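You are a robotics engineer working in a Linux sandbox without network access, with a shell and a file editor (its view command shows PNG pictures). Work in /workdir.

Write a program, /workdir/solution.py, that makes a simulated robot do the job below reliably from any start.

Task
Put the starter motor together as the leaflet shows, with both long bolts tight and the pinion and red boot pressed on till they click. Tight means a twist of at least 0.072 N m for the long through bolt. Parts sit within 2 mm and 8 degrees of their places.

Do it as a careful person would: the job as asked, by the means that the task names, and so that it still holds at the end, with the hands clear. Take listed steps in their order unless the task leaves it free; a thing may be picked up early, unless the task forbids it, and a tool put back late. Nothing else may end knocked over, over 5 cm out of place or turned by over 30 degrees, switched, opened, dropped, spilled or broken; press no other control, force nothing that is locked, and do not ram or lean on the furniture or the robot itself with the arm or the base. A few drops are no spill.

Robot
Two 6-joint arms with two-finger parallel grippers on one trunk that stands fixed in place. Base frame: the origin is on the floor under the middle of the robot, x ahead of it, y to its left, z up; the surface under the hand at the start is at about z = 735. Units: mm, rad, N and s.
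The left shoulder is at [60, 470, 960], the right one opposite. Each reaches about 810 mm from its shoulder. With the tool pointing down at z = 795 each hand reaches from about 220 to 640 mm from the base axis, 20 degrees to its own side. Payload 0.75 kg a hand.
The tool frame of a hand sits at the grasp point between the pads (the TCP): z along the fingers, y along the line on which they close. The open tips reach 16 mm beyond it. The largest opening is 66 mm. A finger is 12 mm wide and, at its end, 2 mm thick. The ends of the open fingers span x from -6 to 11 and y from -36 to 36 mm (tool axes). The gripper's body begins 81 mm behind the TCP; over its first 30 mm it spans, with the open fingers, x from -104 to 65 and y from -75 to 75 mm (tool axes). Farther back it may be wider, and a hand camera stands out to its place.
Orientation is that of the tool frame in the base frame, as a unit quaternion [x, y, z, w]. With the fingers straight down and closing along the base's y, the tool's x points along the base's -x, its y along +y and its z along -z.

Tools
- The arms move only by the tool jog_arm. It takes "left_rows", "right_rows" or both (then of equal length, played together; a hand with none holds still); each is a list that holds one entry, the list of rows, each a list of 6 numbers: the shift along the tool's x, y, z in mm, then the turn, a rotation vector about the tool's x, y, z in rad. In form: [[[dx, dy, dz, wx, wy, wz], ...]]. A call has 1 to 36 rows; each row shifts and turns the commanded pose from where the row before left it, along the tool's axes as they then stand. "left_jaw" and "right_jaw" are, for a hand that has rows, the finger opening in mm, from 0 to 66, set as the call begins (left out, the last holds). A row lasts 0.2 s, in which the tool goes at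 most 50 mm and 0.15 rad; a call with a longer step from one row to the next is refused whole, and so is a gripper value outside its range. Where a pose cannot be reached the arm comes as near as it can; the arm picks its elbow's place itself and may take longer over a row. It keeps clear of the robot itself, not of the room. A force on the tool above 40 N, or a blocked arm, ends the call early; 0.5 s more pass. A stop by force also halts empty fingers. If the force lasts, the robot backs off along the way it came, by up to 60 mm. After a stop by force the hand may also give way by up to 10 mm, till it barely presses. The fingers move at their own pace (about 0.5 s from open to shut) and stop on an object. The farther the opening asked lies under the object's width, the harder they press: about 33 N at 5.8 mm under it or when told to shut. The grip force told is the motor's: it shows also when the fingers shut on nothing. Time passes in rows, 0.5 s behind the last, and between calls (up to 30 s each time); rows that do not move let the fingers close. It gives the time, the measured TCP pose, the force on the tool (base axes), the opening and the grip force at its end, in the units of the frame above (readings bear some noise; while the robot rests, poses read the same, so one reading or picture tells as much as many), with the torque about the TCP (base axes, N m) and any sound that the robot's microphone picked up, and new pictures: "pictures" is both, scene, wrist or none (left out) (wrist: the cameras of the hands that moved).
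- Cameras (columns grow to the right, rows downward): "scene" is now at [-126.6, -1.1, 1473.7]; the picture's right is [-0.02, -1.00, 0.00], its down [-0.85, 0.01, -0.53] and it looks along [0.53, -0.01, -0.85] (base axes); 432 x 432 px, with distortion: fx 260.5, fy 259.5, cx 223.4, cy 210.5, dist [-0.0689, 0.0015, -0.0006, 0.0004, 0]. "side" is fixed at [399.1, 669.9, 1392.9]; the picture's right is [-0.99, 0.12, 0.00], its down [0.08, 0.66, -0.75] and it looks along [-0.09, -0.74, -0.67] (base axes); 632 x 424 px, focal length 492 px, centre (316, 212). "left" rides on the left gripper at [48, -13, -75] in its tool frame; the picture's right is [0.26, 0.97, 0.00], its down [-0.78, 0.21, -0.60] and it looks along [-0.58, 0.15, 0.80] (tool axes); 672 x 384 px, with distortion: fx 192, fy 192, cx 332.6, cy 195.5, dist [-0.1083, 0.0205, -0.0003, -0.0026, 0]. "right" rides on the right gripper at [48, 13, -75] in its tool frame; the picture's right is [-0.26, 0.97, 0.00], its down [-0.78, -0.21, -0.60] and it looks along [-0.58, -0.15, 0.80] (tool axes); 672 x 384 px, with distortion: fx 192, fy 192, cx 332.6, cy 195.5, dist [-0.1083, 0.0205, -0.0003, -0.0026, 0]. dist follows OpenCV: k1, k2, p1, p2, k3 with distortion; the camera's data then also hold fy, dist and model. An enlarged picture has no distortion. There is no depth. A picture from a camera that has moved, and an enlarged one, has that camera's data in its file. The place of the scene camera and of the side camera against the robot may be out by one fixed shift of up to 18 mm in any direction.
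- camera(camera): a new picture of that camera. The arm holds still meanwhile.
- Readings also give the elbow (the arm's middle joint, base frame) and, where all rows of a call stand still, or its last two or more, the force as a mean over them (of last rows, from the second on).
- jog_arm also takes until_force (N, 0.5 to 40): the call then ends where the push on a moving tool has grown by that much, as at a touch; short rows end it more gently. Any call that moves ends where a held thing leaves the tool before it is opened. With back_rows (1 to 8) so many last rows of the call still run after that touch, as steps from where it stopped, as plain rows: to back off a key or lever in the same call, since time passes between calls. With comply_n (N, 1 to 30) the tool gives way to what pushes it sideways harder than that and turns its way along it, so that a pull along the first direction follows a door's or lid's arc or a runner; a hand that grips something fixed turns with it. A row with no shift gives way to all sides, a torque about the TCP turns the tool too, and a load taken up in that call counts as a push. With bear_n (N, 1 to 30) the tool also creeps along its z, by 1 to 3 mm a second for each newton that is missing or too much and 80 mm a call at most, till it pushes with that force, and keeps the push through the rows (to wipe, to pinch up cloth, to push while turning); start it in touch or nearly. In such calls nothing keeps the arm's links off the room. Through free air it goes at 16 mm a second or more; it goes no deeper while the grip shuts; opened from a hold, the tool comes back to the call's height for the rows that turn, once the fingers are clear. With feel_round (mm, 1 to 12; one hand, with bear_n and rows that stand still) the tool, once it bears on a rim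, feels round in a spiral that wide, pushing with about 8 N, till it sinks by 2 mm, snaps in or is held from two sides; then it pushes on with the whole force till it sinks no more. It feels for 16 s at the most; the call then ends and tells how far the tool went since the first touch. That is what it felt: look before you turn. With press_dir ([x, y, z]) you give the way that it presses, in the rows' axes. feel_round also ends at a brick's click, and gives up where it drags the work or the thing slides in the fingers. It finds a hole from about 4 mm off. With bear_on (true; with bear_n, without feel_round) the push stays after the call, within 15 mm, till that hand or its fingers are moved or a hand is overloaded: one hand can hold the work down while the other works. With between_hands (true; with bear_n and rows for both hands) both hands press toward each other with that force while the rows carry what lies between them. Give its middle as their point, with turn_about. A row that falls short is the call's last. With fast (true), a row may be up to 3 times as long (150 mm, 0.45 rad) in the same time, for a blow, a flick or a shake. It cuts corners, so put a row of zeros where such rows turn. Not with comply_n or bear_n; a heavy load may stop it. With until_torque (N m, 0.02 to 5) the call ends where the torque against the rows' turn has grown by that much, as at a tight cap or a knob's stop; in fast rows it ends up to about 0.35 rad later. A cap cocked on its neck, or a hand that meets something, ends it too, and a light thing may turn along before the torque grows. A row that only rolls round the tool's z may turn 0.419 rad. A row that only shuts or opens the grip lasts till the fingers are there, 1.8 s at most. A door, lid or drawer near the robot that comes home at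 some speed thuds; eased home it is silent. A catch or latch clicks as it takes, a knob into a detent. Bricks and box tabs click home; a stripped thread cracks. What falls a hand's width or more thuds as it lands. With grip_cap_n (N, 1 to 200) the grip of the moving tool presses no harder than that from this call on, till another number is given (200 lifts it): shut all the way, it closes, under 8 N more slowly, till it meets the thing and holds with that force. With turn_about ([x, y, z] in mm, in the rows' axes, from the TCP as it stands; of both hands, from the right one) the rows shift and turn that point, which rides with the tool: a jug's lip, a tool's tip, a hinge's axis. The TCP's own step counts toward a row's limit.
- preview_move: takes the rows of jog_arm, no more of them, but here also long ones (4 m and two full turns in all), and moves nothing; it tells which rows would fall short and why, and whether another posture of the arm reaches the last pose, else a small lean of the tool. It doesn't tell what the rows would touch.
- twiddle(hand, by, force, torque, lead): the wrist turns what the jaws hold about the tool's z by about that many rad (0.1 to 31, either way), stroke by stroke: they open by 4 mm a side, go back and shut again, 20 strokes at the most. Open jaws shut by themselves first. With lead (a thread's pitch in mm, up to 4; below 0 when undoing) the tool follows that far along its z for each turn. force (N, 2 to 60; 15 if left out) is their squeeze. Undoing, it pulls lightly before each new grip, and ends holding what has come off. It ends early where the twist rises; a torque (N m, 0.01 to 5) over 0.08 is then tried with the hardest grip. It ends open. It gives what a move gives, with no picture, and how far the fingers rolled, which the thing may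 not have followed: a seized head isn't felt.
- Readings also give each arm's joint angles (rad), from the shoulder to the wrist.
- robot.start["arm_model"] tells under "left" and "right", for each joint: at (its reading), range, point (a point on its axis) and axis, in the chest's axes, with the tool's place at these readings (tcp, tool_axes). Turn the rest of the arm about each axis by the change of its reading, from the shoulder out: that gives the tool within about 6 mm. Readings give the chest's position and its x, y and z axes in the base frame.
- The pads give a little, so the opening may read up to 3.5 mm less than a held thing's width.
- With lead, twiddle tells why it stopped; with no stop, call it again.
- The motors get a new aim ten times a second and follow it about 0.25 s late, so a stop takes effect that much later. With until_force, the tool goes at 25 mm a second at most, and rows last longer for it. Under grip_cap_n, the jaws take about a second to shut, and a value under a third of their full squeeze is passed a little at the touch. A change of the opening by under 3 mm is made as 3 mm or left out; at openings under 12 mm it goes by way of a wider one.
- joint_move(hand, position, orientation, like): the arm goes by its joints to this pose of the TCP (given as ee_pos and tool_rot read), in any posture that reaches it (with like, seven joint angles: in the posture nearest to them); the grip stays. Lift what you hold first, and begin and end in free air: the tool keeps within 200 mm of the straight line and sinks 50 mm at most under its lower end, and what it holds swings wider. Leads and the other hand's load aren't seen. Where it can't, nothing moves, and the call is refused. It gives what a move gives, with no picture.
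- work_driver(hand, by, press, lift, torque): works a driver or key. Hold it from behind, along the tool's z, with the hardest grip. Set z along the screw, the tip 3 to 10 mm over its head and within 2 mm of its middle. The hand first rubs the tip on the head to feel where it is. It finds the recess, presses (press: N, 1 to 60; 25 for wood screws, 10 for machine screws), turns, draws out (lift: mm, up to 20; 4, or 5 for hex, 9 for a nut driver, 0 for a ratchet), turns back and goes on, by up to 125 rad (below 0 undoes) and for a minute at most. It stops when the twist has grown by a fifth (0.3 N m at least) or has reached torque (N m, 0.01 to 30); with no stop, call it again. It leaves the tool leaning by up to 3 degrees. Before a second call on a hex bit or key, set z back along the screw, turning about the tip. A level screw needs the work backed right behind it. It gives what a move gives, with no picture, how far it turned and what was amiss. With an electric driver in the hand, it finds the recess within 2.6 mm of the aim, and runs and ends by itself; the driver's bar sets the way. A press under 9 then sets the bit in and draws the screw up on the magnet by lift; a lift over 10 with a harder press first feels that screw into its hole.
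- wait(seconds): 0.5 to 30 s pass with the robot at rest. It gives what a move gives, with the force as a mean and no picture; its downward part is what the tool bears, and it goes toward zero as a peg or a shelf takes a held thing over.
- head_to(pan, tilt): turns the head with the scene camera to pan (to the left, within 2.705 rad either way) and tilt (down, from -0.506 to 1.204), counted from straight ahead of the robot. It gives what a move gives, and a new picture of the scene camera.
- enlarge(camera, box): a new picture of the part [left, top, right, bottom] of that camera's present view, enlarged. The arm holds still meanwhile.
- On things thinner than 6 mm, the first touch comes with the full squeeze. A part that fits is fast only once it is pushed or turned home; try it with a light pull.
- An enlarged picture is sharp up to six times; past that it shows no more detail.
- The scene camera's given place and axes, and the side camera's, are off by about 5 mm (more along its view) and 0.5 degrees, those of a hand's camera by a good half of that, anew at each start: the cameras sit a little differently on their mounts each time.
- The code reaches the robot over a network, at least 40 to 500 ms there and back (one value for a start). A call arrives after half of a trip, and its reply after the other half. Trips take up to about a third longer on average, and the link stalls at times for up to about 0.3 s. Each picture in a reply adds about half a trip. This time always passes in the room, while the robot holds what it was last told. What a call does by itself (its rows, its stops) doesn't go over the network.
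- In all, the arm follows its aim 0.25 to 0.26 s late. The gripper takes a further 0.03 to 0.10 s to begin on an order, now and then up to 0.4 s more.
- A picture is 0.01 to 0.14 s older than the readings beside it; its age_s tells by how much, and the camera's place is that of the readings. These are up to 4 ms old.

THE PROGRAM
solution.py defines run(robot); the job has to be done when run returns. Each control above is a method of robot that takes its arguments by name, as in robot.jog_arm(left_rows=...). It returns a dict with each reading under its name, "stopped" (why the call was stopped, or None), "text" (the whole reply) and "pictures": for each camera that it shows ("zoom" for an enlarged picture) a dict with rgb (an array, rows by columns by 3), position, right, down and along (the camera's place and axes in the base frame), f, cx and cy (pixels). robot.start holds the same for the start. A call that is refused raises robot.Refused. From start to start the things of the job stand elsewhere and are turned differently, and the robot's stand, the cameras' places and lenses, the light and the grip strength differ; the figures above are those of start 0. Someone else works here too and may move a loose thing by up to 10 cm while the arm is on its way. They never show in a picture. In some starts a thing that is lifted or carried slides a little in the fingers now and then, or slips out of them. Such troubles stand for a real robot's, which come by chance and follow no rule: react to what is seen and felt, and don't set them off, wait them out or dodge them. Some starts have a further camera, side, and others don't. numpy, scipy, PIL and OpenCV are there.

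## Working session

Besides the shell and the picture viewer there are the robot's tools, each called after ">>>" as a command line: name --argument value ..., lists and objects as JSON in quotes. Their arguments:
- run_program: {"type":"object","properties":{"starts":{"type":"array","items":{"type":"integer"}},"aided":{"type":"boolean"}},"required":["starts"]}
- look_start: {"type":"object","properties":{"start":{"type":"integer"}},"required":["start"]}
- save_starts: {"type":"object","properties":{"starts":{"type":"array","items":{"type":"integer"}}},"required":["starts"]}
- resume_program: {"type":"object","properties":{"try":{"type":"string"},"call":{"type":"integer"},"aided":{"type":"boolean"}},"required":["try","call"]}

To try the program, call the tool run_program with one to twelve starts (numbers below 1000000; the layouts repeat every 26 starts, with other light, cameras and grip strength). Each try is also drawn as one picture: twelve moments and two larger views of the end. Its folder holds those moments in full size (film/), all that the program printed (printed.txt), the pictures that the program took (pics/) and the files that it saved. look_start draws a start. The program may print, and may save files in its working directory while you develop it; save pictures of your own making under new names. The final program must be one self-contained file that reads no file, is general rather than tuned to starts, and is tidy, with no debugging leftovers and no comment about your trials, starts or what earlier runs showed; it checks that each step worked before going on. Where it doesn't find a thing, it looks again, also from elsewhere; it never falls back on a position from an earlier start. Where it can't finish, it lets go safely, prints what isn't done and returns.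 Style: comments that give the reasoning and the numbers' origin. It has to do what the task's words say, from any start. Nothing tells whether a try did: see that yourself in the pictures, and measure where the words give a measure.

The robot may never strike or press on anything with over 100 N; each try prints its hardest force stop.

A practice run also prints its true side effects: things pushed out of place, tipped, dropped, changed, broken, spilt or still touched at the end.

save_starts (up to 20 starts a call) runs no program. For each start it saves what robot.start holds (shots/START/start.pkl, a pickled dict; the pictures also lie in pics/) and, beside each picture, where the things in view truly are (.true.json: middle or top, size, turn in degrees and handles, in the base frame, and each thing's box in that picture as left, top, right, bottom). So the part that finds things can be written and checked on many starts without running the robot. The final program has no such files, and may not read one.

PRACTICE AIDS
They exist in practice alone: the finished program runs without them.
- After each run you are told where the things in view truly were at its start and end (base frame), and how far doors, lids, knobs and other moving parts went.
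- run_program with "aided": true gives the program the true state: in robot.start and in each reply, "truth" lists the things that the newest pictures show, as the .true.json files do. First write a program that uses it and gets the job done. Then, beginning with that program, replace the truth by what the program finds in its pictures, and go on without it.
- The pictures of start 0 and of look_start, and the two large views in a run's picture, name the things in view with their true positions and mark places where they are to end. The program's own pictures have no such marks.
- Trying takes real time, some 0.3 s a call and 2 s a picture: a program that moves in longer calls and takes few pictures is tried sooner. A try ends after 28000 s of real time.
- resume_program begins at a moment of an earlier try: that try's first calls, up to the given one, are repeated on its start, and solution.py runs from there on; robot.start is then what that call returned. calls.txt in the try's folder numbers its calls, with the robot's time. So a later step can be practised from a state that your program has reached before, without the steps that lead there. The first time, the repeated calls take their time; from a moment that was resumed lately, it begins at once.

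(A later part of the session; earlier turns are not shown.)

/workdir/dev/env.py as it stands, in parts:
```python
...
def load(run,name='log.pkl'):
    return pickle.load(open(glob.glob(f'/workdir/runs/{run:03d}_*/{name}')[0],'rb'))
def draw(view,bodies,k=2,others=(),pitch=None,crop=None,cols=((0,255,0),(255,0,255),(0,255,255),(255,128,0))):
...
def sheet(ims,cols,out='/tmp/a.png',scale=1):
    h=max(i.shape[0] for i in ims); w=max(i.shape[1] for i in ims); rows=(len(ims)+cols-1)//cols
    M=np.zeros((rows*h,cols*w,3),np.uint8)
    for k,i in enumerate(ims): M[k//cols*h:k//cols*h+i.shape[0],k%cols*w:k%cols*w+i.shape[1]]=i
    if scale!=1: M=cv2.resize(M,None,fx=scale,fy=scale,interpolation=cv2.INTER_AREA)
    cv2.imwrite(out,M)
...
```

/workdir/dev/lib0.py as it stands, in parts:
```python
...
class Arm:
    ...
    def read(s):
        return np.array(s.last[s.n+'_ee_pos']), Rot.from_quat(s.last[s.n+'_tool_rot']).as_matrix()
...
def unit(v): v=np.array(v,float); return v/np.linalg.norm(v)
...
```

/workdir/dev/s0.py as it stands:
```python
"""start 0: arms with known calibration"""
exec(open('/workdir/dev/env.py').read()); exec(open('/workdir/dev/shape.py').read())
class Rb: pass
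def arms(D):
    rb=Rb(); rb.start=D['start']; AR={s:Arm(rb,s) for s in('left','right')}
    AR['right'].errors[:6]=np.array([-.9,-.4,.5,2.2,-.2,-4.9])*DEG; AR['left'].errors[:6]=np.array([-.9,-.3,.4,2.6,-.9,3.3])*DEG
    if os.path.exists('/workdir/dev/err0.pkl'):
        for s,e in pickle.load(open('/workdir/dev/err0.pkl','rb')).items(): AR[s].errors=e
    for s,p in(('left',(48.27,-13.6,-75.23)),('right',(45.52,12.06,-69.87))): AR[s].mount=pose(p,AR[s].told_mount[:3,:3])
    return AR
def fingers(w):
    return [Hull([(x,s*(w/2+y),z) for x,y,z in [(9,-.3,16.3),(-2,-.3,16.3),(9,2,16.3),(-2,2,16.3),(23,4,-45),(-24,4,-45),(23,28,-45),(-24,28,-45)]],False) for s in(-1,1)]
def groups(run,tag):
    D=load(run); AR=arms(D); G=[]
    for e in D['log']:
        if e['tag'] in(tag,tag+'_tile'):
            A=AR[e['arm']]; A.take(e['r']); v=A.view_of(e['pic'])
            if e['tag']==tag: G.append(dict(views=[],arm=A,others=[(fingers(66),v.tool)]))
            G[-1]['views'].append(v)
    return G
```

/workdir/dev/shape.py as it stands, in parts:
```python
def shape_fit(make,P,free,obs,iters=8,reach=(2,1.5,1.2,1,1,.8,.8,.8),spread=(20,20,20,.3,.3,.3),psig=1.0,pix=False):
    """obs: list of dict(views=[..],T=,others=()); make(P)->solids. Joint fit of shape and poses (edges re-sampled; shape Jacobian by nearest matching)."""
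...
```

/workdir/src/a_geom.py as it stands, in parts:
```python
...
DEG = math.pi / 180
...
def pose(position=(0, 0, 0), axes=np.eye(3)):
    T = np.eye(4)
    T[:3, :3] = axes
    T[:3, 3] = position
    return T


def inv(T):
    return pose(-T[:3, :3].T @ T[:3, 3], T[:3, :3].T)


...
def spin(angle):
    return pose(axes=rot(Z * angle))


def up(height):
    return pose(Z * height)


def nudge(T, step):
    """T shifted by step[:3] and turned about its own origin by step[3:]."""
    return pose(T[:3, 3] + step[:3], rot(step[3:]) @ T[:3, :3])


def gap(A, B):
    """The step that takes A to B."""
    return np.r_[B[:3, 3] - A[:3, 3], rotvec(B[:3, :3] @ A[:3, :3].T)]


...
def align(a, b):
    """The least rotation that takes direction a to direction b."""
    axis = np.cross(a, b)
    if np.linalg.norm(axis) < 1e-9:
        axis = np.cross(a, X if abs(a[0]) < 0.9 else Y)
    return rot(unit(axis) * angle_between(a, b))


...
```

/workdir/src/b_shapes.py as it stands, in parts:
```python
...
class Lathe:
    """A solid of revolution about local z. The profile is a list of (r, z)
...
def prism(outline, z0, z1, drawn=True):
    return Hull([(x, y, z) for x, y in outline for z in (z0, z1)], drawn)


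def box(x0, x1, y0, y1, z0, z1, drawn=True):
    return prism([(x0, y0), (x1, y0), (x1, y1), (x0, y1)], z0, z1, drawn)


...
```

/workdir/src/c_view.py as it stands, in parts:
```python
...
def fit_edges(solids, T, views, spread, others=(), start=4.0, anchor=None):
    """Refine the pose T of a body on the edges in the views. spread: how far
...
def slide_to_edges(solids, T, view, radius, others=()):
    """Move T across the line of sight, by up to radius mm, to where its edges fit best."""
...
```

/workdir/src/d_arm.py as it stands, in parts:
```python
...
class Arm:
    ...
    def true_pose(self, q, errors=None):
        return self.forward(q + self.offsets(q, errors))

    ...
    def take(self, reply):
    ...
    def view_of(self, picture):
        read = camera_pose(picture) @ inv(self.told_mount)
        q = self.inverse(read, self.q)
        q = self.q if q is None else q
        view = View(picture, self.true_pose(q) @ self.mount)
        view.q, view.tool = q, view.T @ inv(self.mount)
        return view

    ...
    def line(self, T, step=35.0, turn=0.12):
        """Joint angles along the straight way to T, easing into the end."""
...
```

View /tmp/a.png

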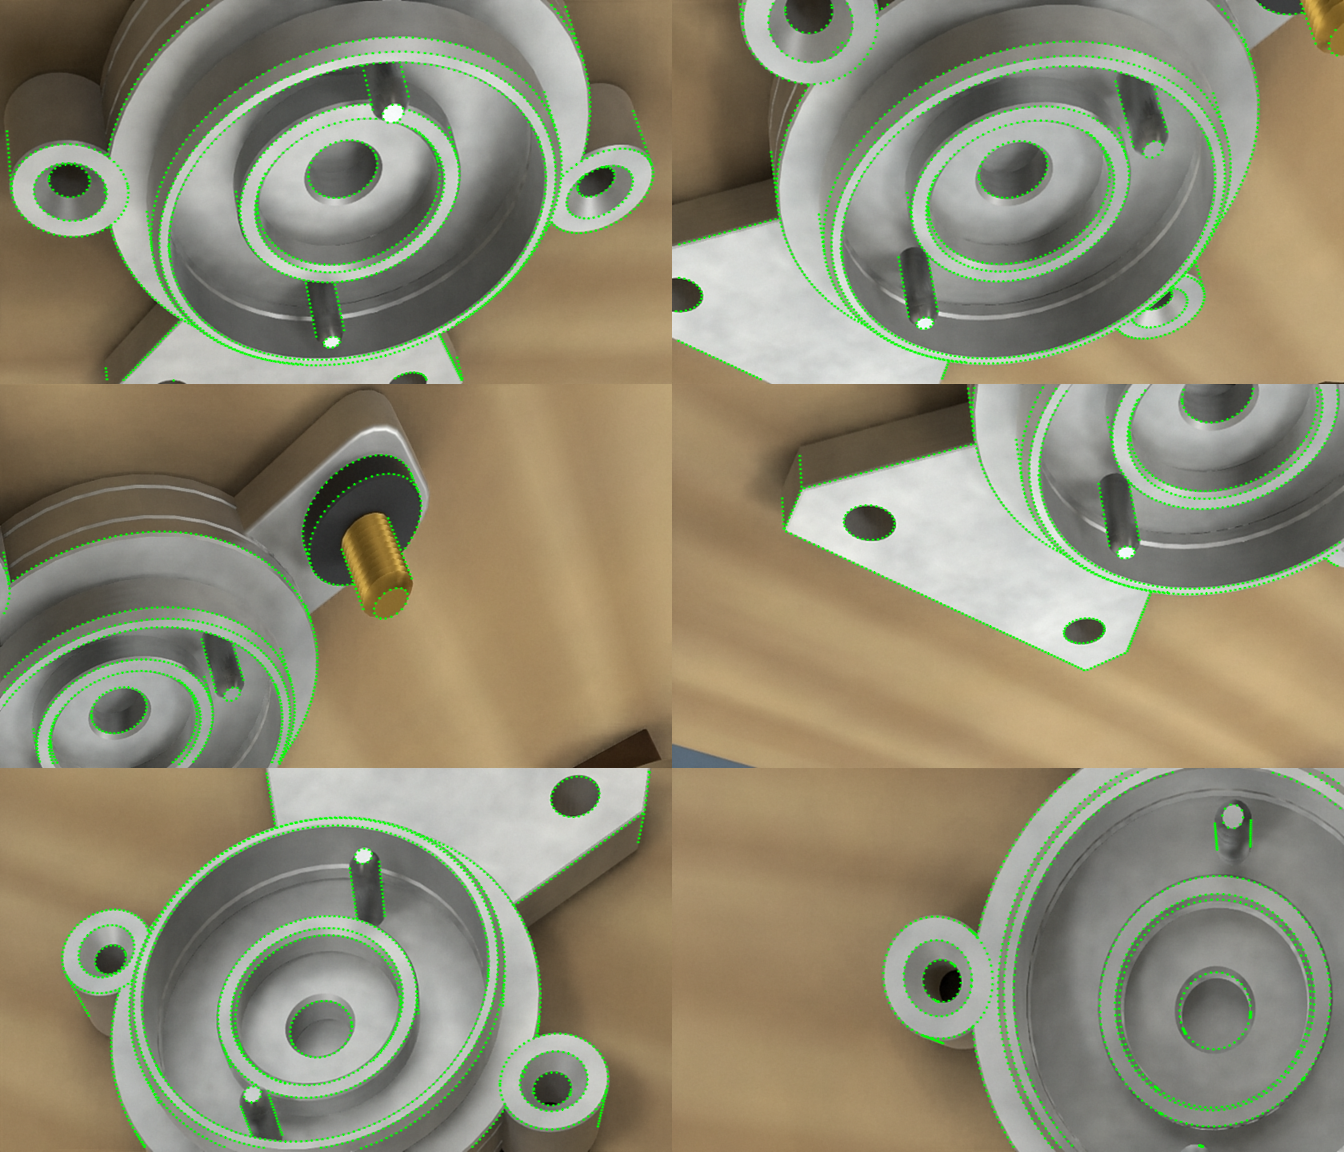

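```bash
cd /workdir && cat > /tmp/s.py <<'E'
exec(open('/workdir/dev/br.py').read().split("if __name__")[0])
P,Ts=pickle.load(open('/tmp/brP.pkl','rb')); k=34/35
P={n:v*k+(12-11.49*k if n[0]=='z' else 0) for n,v in P.items()}; P['z0']=6.8; P['zo']=0; P['rh2']=5.1; P['zh']=6.2; P['Rq']=12.0; P['Rp']=11.3; P['zq']=11.3
make0=make
def make(P):
    g=type('o',(),P); S=make0(P)
    S[0]=Lathe([(g.rh,0,0),(g.R,g.zo),(g.R,g.zf),(g.Rs,g.zf,0),(g.Rs,g.zc),(g.Rc,g.zs),(g.Ri,g.zs),(g.Ri,g.z0,0),(g.Rb,g.z0,0),(g.Rb,g.zb),(g.Rq,g.zb),(g.Rp,g.zq),(g.Rp,g.z1,0),(g.rh2,g.z1),(g.rh,g.zh)])
    S[-2]=prism([(25,-g.y1),(g.x2,-g.y2),(g.x3,-g.y3),(g.x3,g.y3),(g.x2,g.y2),(25,g.y1)],g.zo,g.zp); S[-2].lines=[l for l in S[-2].lines if l[:,0].max()>26]
    return S
G=groups(10,'bracket'); S=make(P); B=pose([412,-30,745])
for o in G:
    T,s=slide_to_edges(S,B,o['views'][0],10,o['others']); T,s,C=fit_edges(S,T,o['views'][:1],[10,10,10,.1,.1,.1],o['others'],5.5); o['T']=T
P=shape_fit(make,P,[k for k in P if k not in('ye','z0','zb','zpc','zu')],G,iters=6,reach=(3,2,1.5,1.2,1,1),psig=2)
for o in G: print(gap(B,o['T'])*[1,1,1,57.3,57.3,57.3])
pickle.dump(P,open('/tmp/brP2.pkl','wb'))
E
python3 /tmp/s.py | sed 's/([0-9.]*)//g'
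```

```text
share 0.657 rh=4.40, R=29.96, zf=10.09, Rs=25.10, zc=16.59, Rc=24.21, zs=17.41, Ri=23.04, Rb=13.71, Rq=11.86, Rp=11.30, zq=11.27, z1=7.53, rk=2.39, re=6.83, ze=10.52, rc=4.25, zk=8.70, rf=3.27, zp=6.43, xf=44.12, yf=20.02, rp=1.97, rpt=1.13, zpt=18.49, xp=18.00, zd=6.81, rn=6.95, zn=10.13, ru=3.00, rt=2.01, zt=22.48, xt=-39.99, y1=17.89, x2=44.11, y2=29.98, x3=51.96, y3=27.91, zo=-0.27, rh2=4.95, zh=6.76
[-1.09 -0.65  0.06  0.06 -0.32  0.12]
[-0.04 -1.7  -0.75 -0.13 -0.3  -0.08]
[ 1.06 -1.57 -1.06 -0.22 -0.24 -0.17]
[ 1.38  1.59  1.55 -0.2   0.08  0.04]
[-1.76  1.72  0.78 -0.24  0.48  0.32]
```

```bash
cd /workdir && cat > src/e_parts.py <<'E'


# ---------------------------------------------------------------------------
# The parts, measured on enlarged pictures. Each model stands on z = 0.
# ---------------------------------------------------------------------------

def circle(r, z, at):
    return Lathe([(r, z - 0.01), (r + 0.01, z, 0), (r, z, 0)], at)


EAR = 34.0  # from the motor's axis to each bolt, along the bracket's y
STUD = -40.0  # the terminal stud, along the bracket's x
FOOT = prism([(25, -17.9), (44.1, -30), (52, -27.9), (52, 27.9), (44.1, 30), (25, 17.9)], 0, 6.45)
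FOOT.lines = [line for line in FOOT.lines if line[:, 0].max() > 26 and line[:, 2].max() > 1]
BRACKET = [
    Lathe([(4.4, 0, 0), (30, 0, 0), (30, 10.1), (25.1, 10.1, 0), (25.1, 16.6), (24.2, 17.4), (23.05, 17.4),
           (23.05, 6.8, 0), (13.7, 6.8, 0), (13.7, 12), (11.85, 12), (11.3, 11.3), (11.3, 7.5, 0), (4.95, 7.5),
           (4.4, 6.8)]),
    Lathe([(0, 6.8, 0), (6.95, 6.8), (6.95, 10.1), (3, 10.1, 0), (3, 21.5, 0), (2, 22.5), (0, 22.5, 0)], (STUD, 0)),
    FOOT, box(-48, -26, -8, 8, 0, 6.8, False),
    *(Lathe([(2.4, 0, 0), (6.83, 0, 0), (6.83, 10.5), (4.25, 10.5), (2.4, 8.7)], (0, y)) for y in (-EAR, EAR)),
    *(Lathe([(0, 6.8, 0), (1.97, 6.8, 0), (1.97, 17.2, 0), (1.13, 18.5), (0, 18.5, 0)], (x, 0)) for x in (-18, 18)),
    *(circle(3.27, 6.45, (44.1, y)) for y in (-20, 20))]
E
cat > dev/errm.py <<'E'
exec(open('/workdir/dev/s0.py').read())
from scipy.optimize import least_squares
B=pose([412,-30,745])
if not os.path.exists('/tmp/cal.pkl'):
    out=[]
    for run in (7,10):
        D=load(run); AR=arms(D)
        for e in D['log']:
            if run==10 and e['tag']!='bracket': continue
            A=AR[e['arm']]; A.take(e['r']); v=A.view_of(e['pic']); oth=[(fingers(66),v.tool)]
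            T,s=slide_to_edges(BRACKET,B,v,10,oth); T,s,C=fit_edges(BRACKET,T,[v],[10,10,10,.1,.1,.1],oth,5.5); T,s,C=fit_edges(BRACKET,T,[v],[10,10,10,.1,.1,.1],oth,2)
            out.append((e['arm'],v.q,inv(v.T)@T,s,C))
    pickle.dump(out,open('/tmp/cal.pkl','wb'))
out=pickle.load(open('/tmp/cal.pkl','rb')); AR=arms(load(7)); ERR={}
print('share',np.round([o[3] for o in out],2)); print('sd',np.median([np.sqrt(np.diag(o[4])) for o in out],0)*[1,1,1,57,57,57])
for side,A in AR.items():
    data=[o for o in out if o[0]==side]
    for name,sig in [('off',[1]*6+[0]*12+[0]*6),('+mount',[1]*6+[0]*12+[1]*6),('+sag',[1]*12+[0]*6+[1]*6),('+play',[1]*6+[0]*6+[1]*12),('all',[1]*24)]:
        s=np.r_[[.05]*6,[.03]*6,[.02]*6,[.3]*3,[.005]*3]*sig+1e-9
        def res(x):
            r=[gap(B,A.true_pose(q,(x*s)[:18])@nudge(A.mount,(x*s)[18:])@T)/np.r_[[.3]*3,[.003]*3] for _,q,T,_,_ in data]
            return np.r_[np.ravel(r),x]
        o=least_squares(res,np.zeros(24),loss='soft_l1'); r=o.fun[:-24].reshape(-1,6)*np.r_[[.3]*3,[.003/DEG]*3]; x=o.x*s
        print(side,name,'rms',np.sqrt((r**2).mean(0)))
    print('  off',x[:6]/DEG,'sag',x[6:12]/DEG,'play',x[12:18]/DEG,'mount',x[18:21],x[21:]/DEG); ERR[side]=x[:18]
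pickle.dump(ERR,open('/workdir/dev/err0.pkl','wb'))
E
rm -f /tmp/cal.pkl; time python3 dev/errm.py
```

```text
share [0.66 0.62 0.61 0.6  0.64 0.63 0.62 0.64 0.64 0.64 0.62 0.64 0.62 0.61 0.64 0.64 0.62 0.63 0.58 0.56 0.54 0.55 0.56 0.6  0.56 0.54 0.55 0.59 0.54 0.58 0.57 0.57 0.57
 0.53 0.63 0.61 0.6  0.62 0.65]
sd [0.07 0.06 0.12 0.13 0.11 0.07]
left off rms [0.64 1.23 0.52 0.32 0.13 0.13]
left +mount rms [0.51 0.83 0.4  0.25 0.11 0.1 ]
left +sag rms [0.47 0.68 0.22 0.22 0.09 0.08]
left +play rms [0.59 0.68 0.36 0.22 0.1  0.11]
left all rms [0.48 0.67 0.21 0.22 0.09 0.08]
  off [-0.92 -1.03  0.73  2.79 -0.95  3.44] sag [ 0.   -0.39  0.08 -1.53  0.06 -0.  ] play [-0.    0.16 -0.11 -0.02  0.03  0.  ] mount [ 0.43 -0.04  0.  ] [ 0.31 -0.1  -0.04]
right off rms [0.98 1.04 0.64 0.2  0.23 0.13]
right +mount rms [0.3  0.25 0.26 0.13 0.09 0.05]
right +sag rms [0.21 0.15 0.18 0.11 0.1  0.05]
right +play rms [0.23 0.17 0.25 0.12 0.1  0.06]
right all rms [0.17 0.13 0.17 0.12 0.11 0.05]
  off [-0.98 -0.49  0.29  2.57 -0.01 -4.82] sag [ 0.   -0.18 -0.08 -1.07 -0.67  0.  ] play [-0.    0.08 -0.05  0.01  0.08  0.01] mount [-1.82  0.33  0.07] [-0.11  0.19 -0.42]
real	0m32.293s
user	0m32.027s
sys	0m0.279s
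```

```bash
cd /workdir && cat > dev/parts.py <<'E'
exec(open('/workdir/dev/s0.py').read())
def O(P): return type('o',(),P)
M={}
def part(name,run,at,yaw,P,fixed=(),pick=None,T0=None,rot_sd=.004):
    def deco(f): M[name]=(f,run,at,yaw,P,fixed,pick,T0,rot_sd); return f
    return deco
@part('bearing',10,(355,70,753),0,dict(R=11,H=7,Rc=10.4,zc=6.4,r1=9.4,r2=6,r3=4.9,rh=4.1,zh=6.2),('H',))
def _(P):
    g=O(P); return [Lathe([(g.rh,0,0),(g.R,0),(g.R,g.zc),(g.Rc,g.H),(g.r1,g.H),(g.r2,g.H),(g.r3,g.H),(g.rh,g.zh)])]
@part('shim',10,(355,-125,753),0,dict(R=9,H=1.6,Rc=8.7,zc=1.3,r3=4.8,rh=4.4,zh=1.2,z0=0.),('H',))
def _(P):
    g=O(P); return [Lathe([(g.rh,g.z0),(g.R,g.z0),(g.R,g.zc),(g.Rc,g.H),(g.r3,g.H),(g.rh,g.zh)])]
@part('cover',10,(393,-205,745),12+90,dict(R=28.5,z0=4.,z1=10.,Rb=12,zb=21,Rc=11.3,H=22,r3=5,rh=4.2,zh=21.2,ye=34,re=6.8,ze=10.5,ze0=4.,rc=3.7,rk=2.7,zk=9.5),('H',))
def _(P):
    g=O(P); return [Lathe([(g.rh,0,0),(24,0,0),(24,g.z0,0),(g.R,g.z0),(g.R,g.z1),(g.Rb,g.z1,0),(g.Rb,g.zb),(g.Rc,g.H),(g.r3,g.H),(g.rh,g.zh)])]+[Lathe([(g.rk,g.ze0,0),(g.re,g.ze0),(g.re,g.ze),(g.rc,g.ze),(g.rk,g.zk)],(0,s*g.ye)) for s in(-1,1)]
@part('pinion',10,(557,29,735),0,dict(R=11,rr=8.6,z1=10.,Rb=5.8,H=13,r3=4,rh=3.3,zh=12.3,a=0.,w=0.8,w2=1.8),('H',))
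def _(P):
    g=O(P); S=[Lathe([(g.rh,0,0),(g.rr,0,0),(g.rr,g.z1,0),(g.Rb,g.z1,0),(g.Rb,g.H),(g.r3,g.H),(g.rh,g.zh)])]
    return S
@part('bolt',10,(485,-235,745),0,dict(r=2.3,z1=70.,R=4.5,z2=73.,Rc=3.6,H=74),('H',))
def _(P):
    g=O(P); return [Lathe([(0,50,0),(g.r,50,0),(g.r,g.z1,0),(g.R,g.z1),(g.R,g.z2,0),(g.Rc,g.H),(0,g.H,0)])]
@part('boot',10,(323,73,752.5),0,dict(R=7.5,z1=12.5,R2=6.9,z2=15.5,R3=3,H=18,r3=4,rh=2.9,zh=1.),(),(0,1,2),'lying',.3)
def _(P):
    g=O(P); return [Lathe([(0,12,0),(g.rh,12,0),(g.rh,g.zh),(g.r3,0),(g.R,0),(g.R,g.z1),(g.R2,g.z2),(g.R3,g.H,0),(0,g.H,0)])]
@part('holder',12,(355,145,753),0,dict(R=22.5,z0=0.,z1=2.,rh=11.3,xp=18,rp=2.3,H=9,yo=21.3,yi=9.2,w=7.4,t=.9),('H',))
def _(P):
    g=O(P); S=[Lathe([(g.rh,g.z0),(g.R,g.z0),(g.R,g.z1),(g.rh,g.z1)])]+[circle(g.rp,g.z1,(s*g.xp,0)) for s in(-1,1)]
    for s in(-1,1):
        S+=[box(-g.w,g.w,s*(g.yo-g.t),s*g.yo,g.z1,g.H)]+[box(k*(g.w-g.t),k*g.w,s*g.yi,s*g.yo,g.z1,g.H) for k in(-1,1)]
    return S
@part('ring',12,(355,225,753),0,dict(R=28.5,r=25.6,H=2.8,c=.7),('H',))
def _(P):
    g=O(P); return [Lathe([(g.r+g.c,0,0),(g.R-g.c,0,0),(g.R,g.c),(g.R,g.H-g.c),(g.R-g.c,g.H,0),(g.r+g.c,g.H,0),(g.r,g.H-g.c),(g.r,g.c)])]
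@part('housing',12,(322,310,735),0,dict(R=27,r=25.4,H=56,z0=0.),('H',))
def _(P):
    g=O(P); return [Lathe([(g.r,0,0),(g.R,g.z0),(g.R,g.H),(g.r,g.H),(g.r,45,0),(19,45,0),(19,15,0),(g.r,15,0)])]
@part('armature',12,(515,226,745),0,dict(r0=3.9,z1=13.,rc=7.8,z2=25.,rw=15.5,z3=31.,R=17.5,z4=59.,z5=62.,z6=66.,rk=5.5,z7=69.,rs=3.9,z8=88.,rt=3,H=100),('H',))
def _(P):
    g=O(P); return [Lathe([(0,0,0),(g.r0,0,0),(g.r0,g.z1,0),(g.rc,g.z1),(g.rc,g.z2,0),(g.rw,g.z3-3,0),(g.rw,g.z3,0),(g.R,g.z3),(g.R,g.z4),(g.rw,g.z4,0),(g.rw,g.z5),(g.rk,g.z6,0),(g.rk,g.z7),(g.rs,g.z7,0),(g.rs,g.z8),(g.rt,g.z8,0),(g.rt,g.H-1,0),(g.rt-1,g.H),(0,g.H,0)])]
@part('brush',12,(484,-100,745),160,dict(a=5.,b=6.,H=11.5,xd=.8,yd=0.,rd=1.7,zd=12.),('H',),(1,2,3))
def _(P):
    g=O(P); return [box(-g.a,g.a,-g.b,g.b,0,g.H),Lathe([(0,g.H,0),(g.rd,g.H,0),(g.rd,g.zd),(0,g.zd,0)],(g.xd,g.yd))]
ims=[]
for name in sys.argv[1:]:
    f,run,at,yaw,P,fixed,pick,T0,sd=M[name]; G=groups(run,name)
    if pick: G=[G[i] for i in pick]
    B=pose(at)@spin(yaw*DEG)
    if T0=='lying': B=pose(at,align(Z,unit([0.25,1,0])))@up(-9)
    S=f(P)
    for o in G:
        best=None
        for B1 in ([B] if T0 is None else [pose(at,align(Z,[math.cos(a),math.sin(a),0]))@up(-9) for a in np.arange(0,6.28,.3)]):
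            T,s=slide_to_edges(S,B1,o['views'][0],5,o['others']); T,s,C=fit_edges(S,T,o['views'],[2,2,.3,sd,sd,.1],o['others'],8,anchor=B1)
            if best is None or s>best[0]: best=(s,T,B1)
        o.update(T=best[1],anchor=best[2],spread=[1,1,.1,sd/2,sd/2,.1])
    print(name,end=' '); P=shape_fit(f,P,[k for k in P if k not in fixed],G,iters=9,reach=(6,5,4,3,2,1.5,1.2,1,1),psig=1.5); S=f(P)
    print('  ',[(o['T'][:3,3]-o['anchor'][:3,3]).round(1).tolist() for o in G])
    for o in G[1:3] if name!='armature' else G[:1]: ims+=[draw(v,[(S,o['T'])],k=1,pitch=.6,crop=(440,380)) for v in (o['views'] if name!='armature' else o['views'][1:])]
sheet(ims,3)
E
rm -f /tmp/a.png; python3 dev/parts.py bearing shim cover holder ring brush | sed 's/([0-9.]*)//g'
```

```text
bearing share 0.675 R=11.00, Rc=10.49, zc=6.02, r1=9.34, r2=6.09, r3=4.70, rh=4.00, zh=6.25
   [[3.0, -0.1, 0.1], [3.1, 1.0, -0.0], [1.9, -1.2, -0.3]]
shim share 0.715 R=8.95, Rc=8.96, zc=1.62, r3=4.34, rh=4.34, zh=1.54, z0=1.60
   [[0.2, -0.7, 0.0], [0.4, -1.9, -0.0], [2.1, -1.6, -0.0]]
cover share 0.636 R=28.31, z0=4.72, z1=9.16, Rb=12.21, zb=22.30, Rc=12.03, r3=4.37, rh=4.18, zh=21.32, ye=33.92, re=6.88, ze=9.85, ze0=4.21, rc=3.05, rk=2.61, zk=9.14
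   [[-0.4, -0.7, -0.1], [-0.3, -1.4, 0.0], [0.7, -1.6, -0.1], [1.6, -1.3, 0.1]]
holder share 0.519 R=22.55, z0=-0.06, z1=2.01, rh=11.55, xp=18.19, rp=2.41, yo=21.31, yi=8.70, w=7.74, t=0.98
   [[2.1, 0.4, 0.3], [3.1, 2.1, -0.1], [1.9, -1.4, -0.2]]
ring share 0.738 R=29.09, r=25.75, c=1.40
   [[1.5, 0.1, -0.1], [2.2, -1.2, 0.1]]
brush share 0.643 a=4.88, b=5.97, xd=-0.01, yd=0.03, rd=1.64, zd=12.24
   [[1.3, -1.2, 0.1], [0.7, -1.3, -0.1], [1.4, -2.1, -0.0]]
```

View /tmp/a.png

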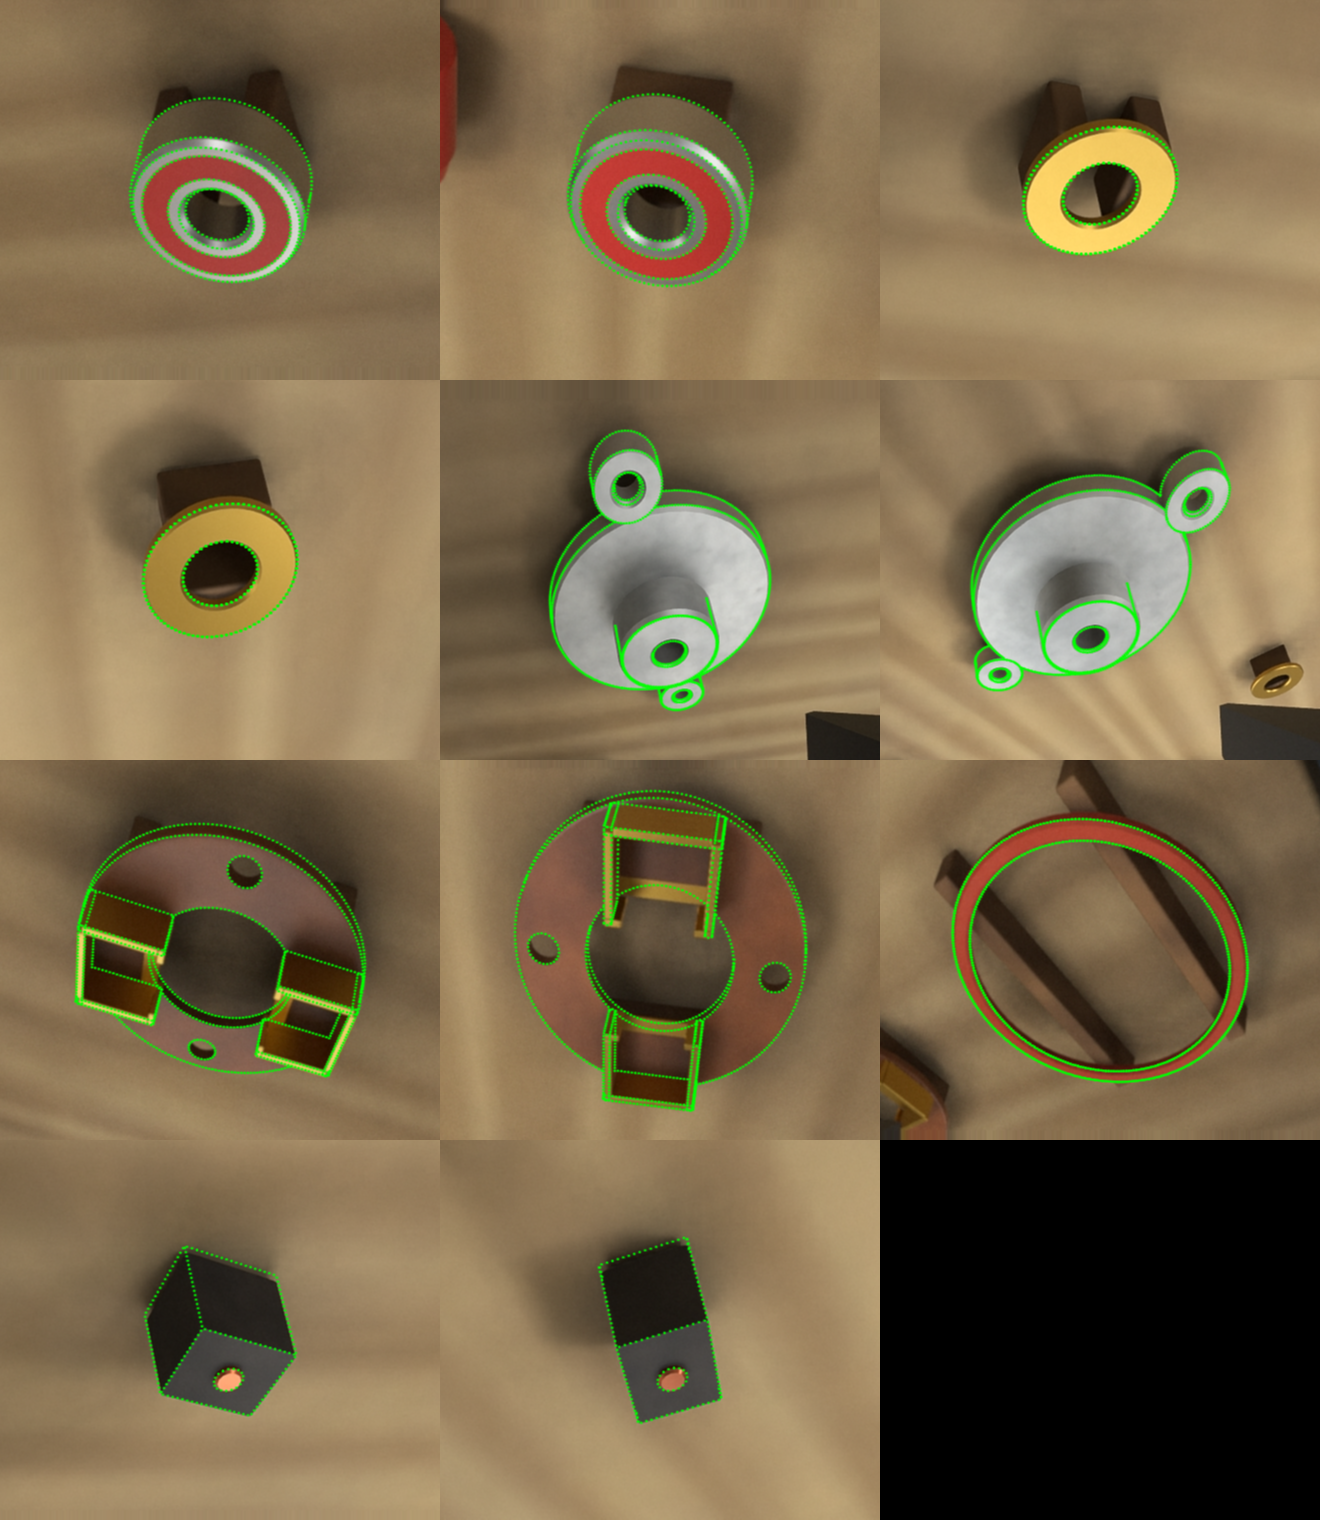

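```bash
cd /workdir; ls; ls runs dev src
```

```text
dev
pics
runs
shots
solution.py
src
start0
dev:
br.py
build.sh
env.py
err0.pkl
errm.py
fing.py
helpers.py
layouts.py
lib0.py
mont.py
parts.py
s0.py
shape.py
show.py
t1.py
t2.py
t3.py

runs:
003_start0
004_start0
005_start0
006_start0
007_start0
008_start0
009_start0
010_start0
011_start0
011_start1
011_start2
011_start3
012_start0
013_start2
014_start2
015_start2

src:
a_geom.py
b_shapes.py
c_view.py
d_arm.py
e_parts.py
```

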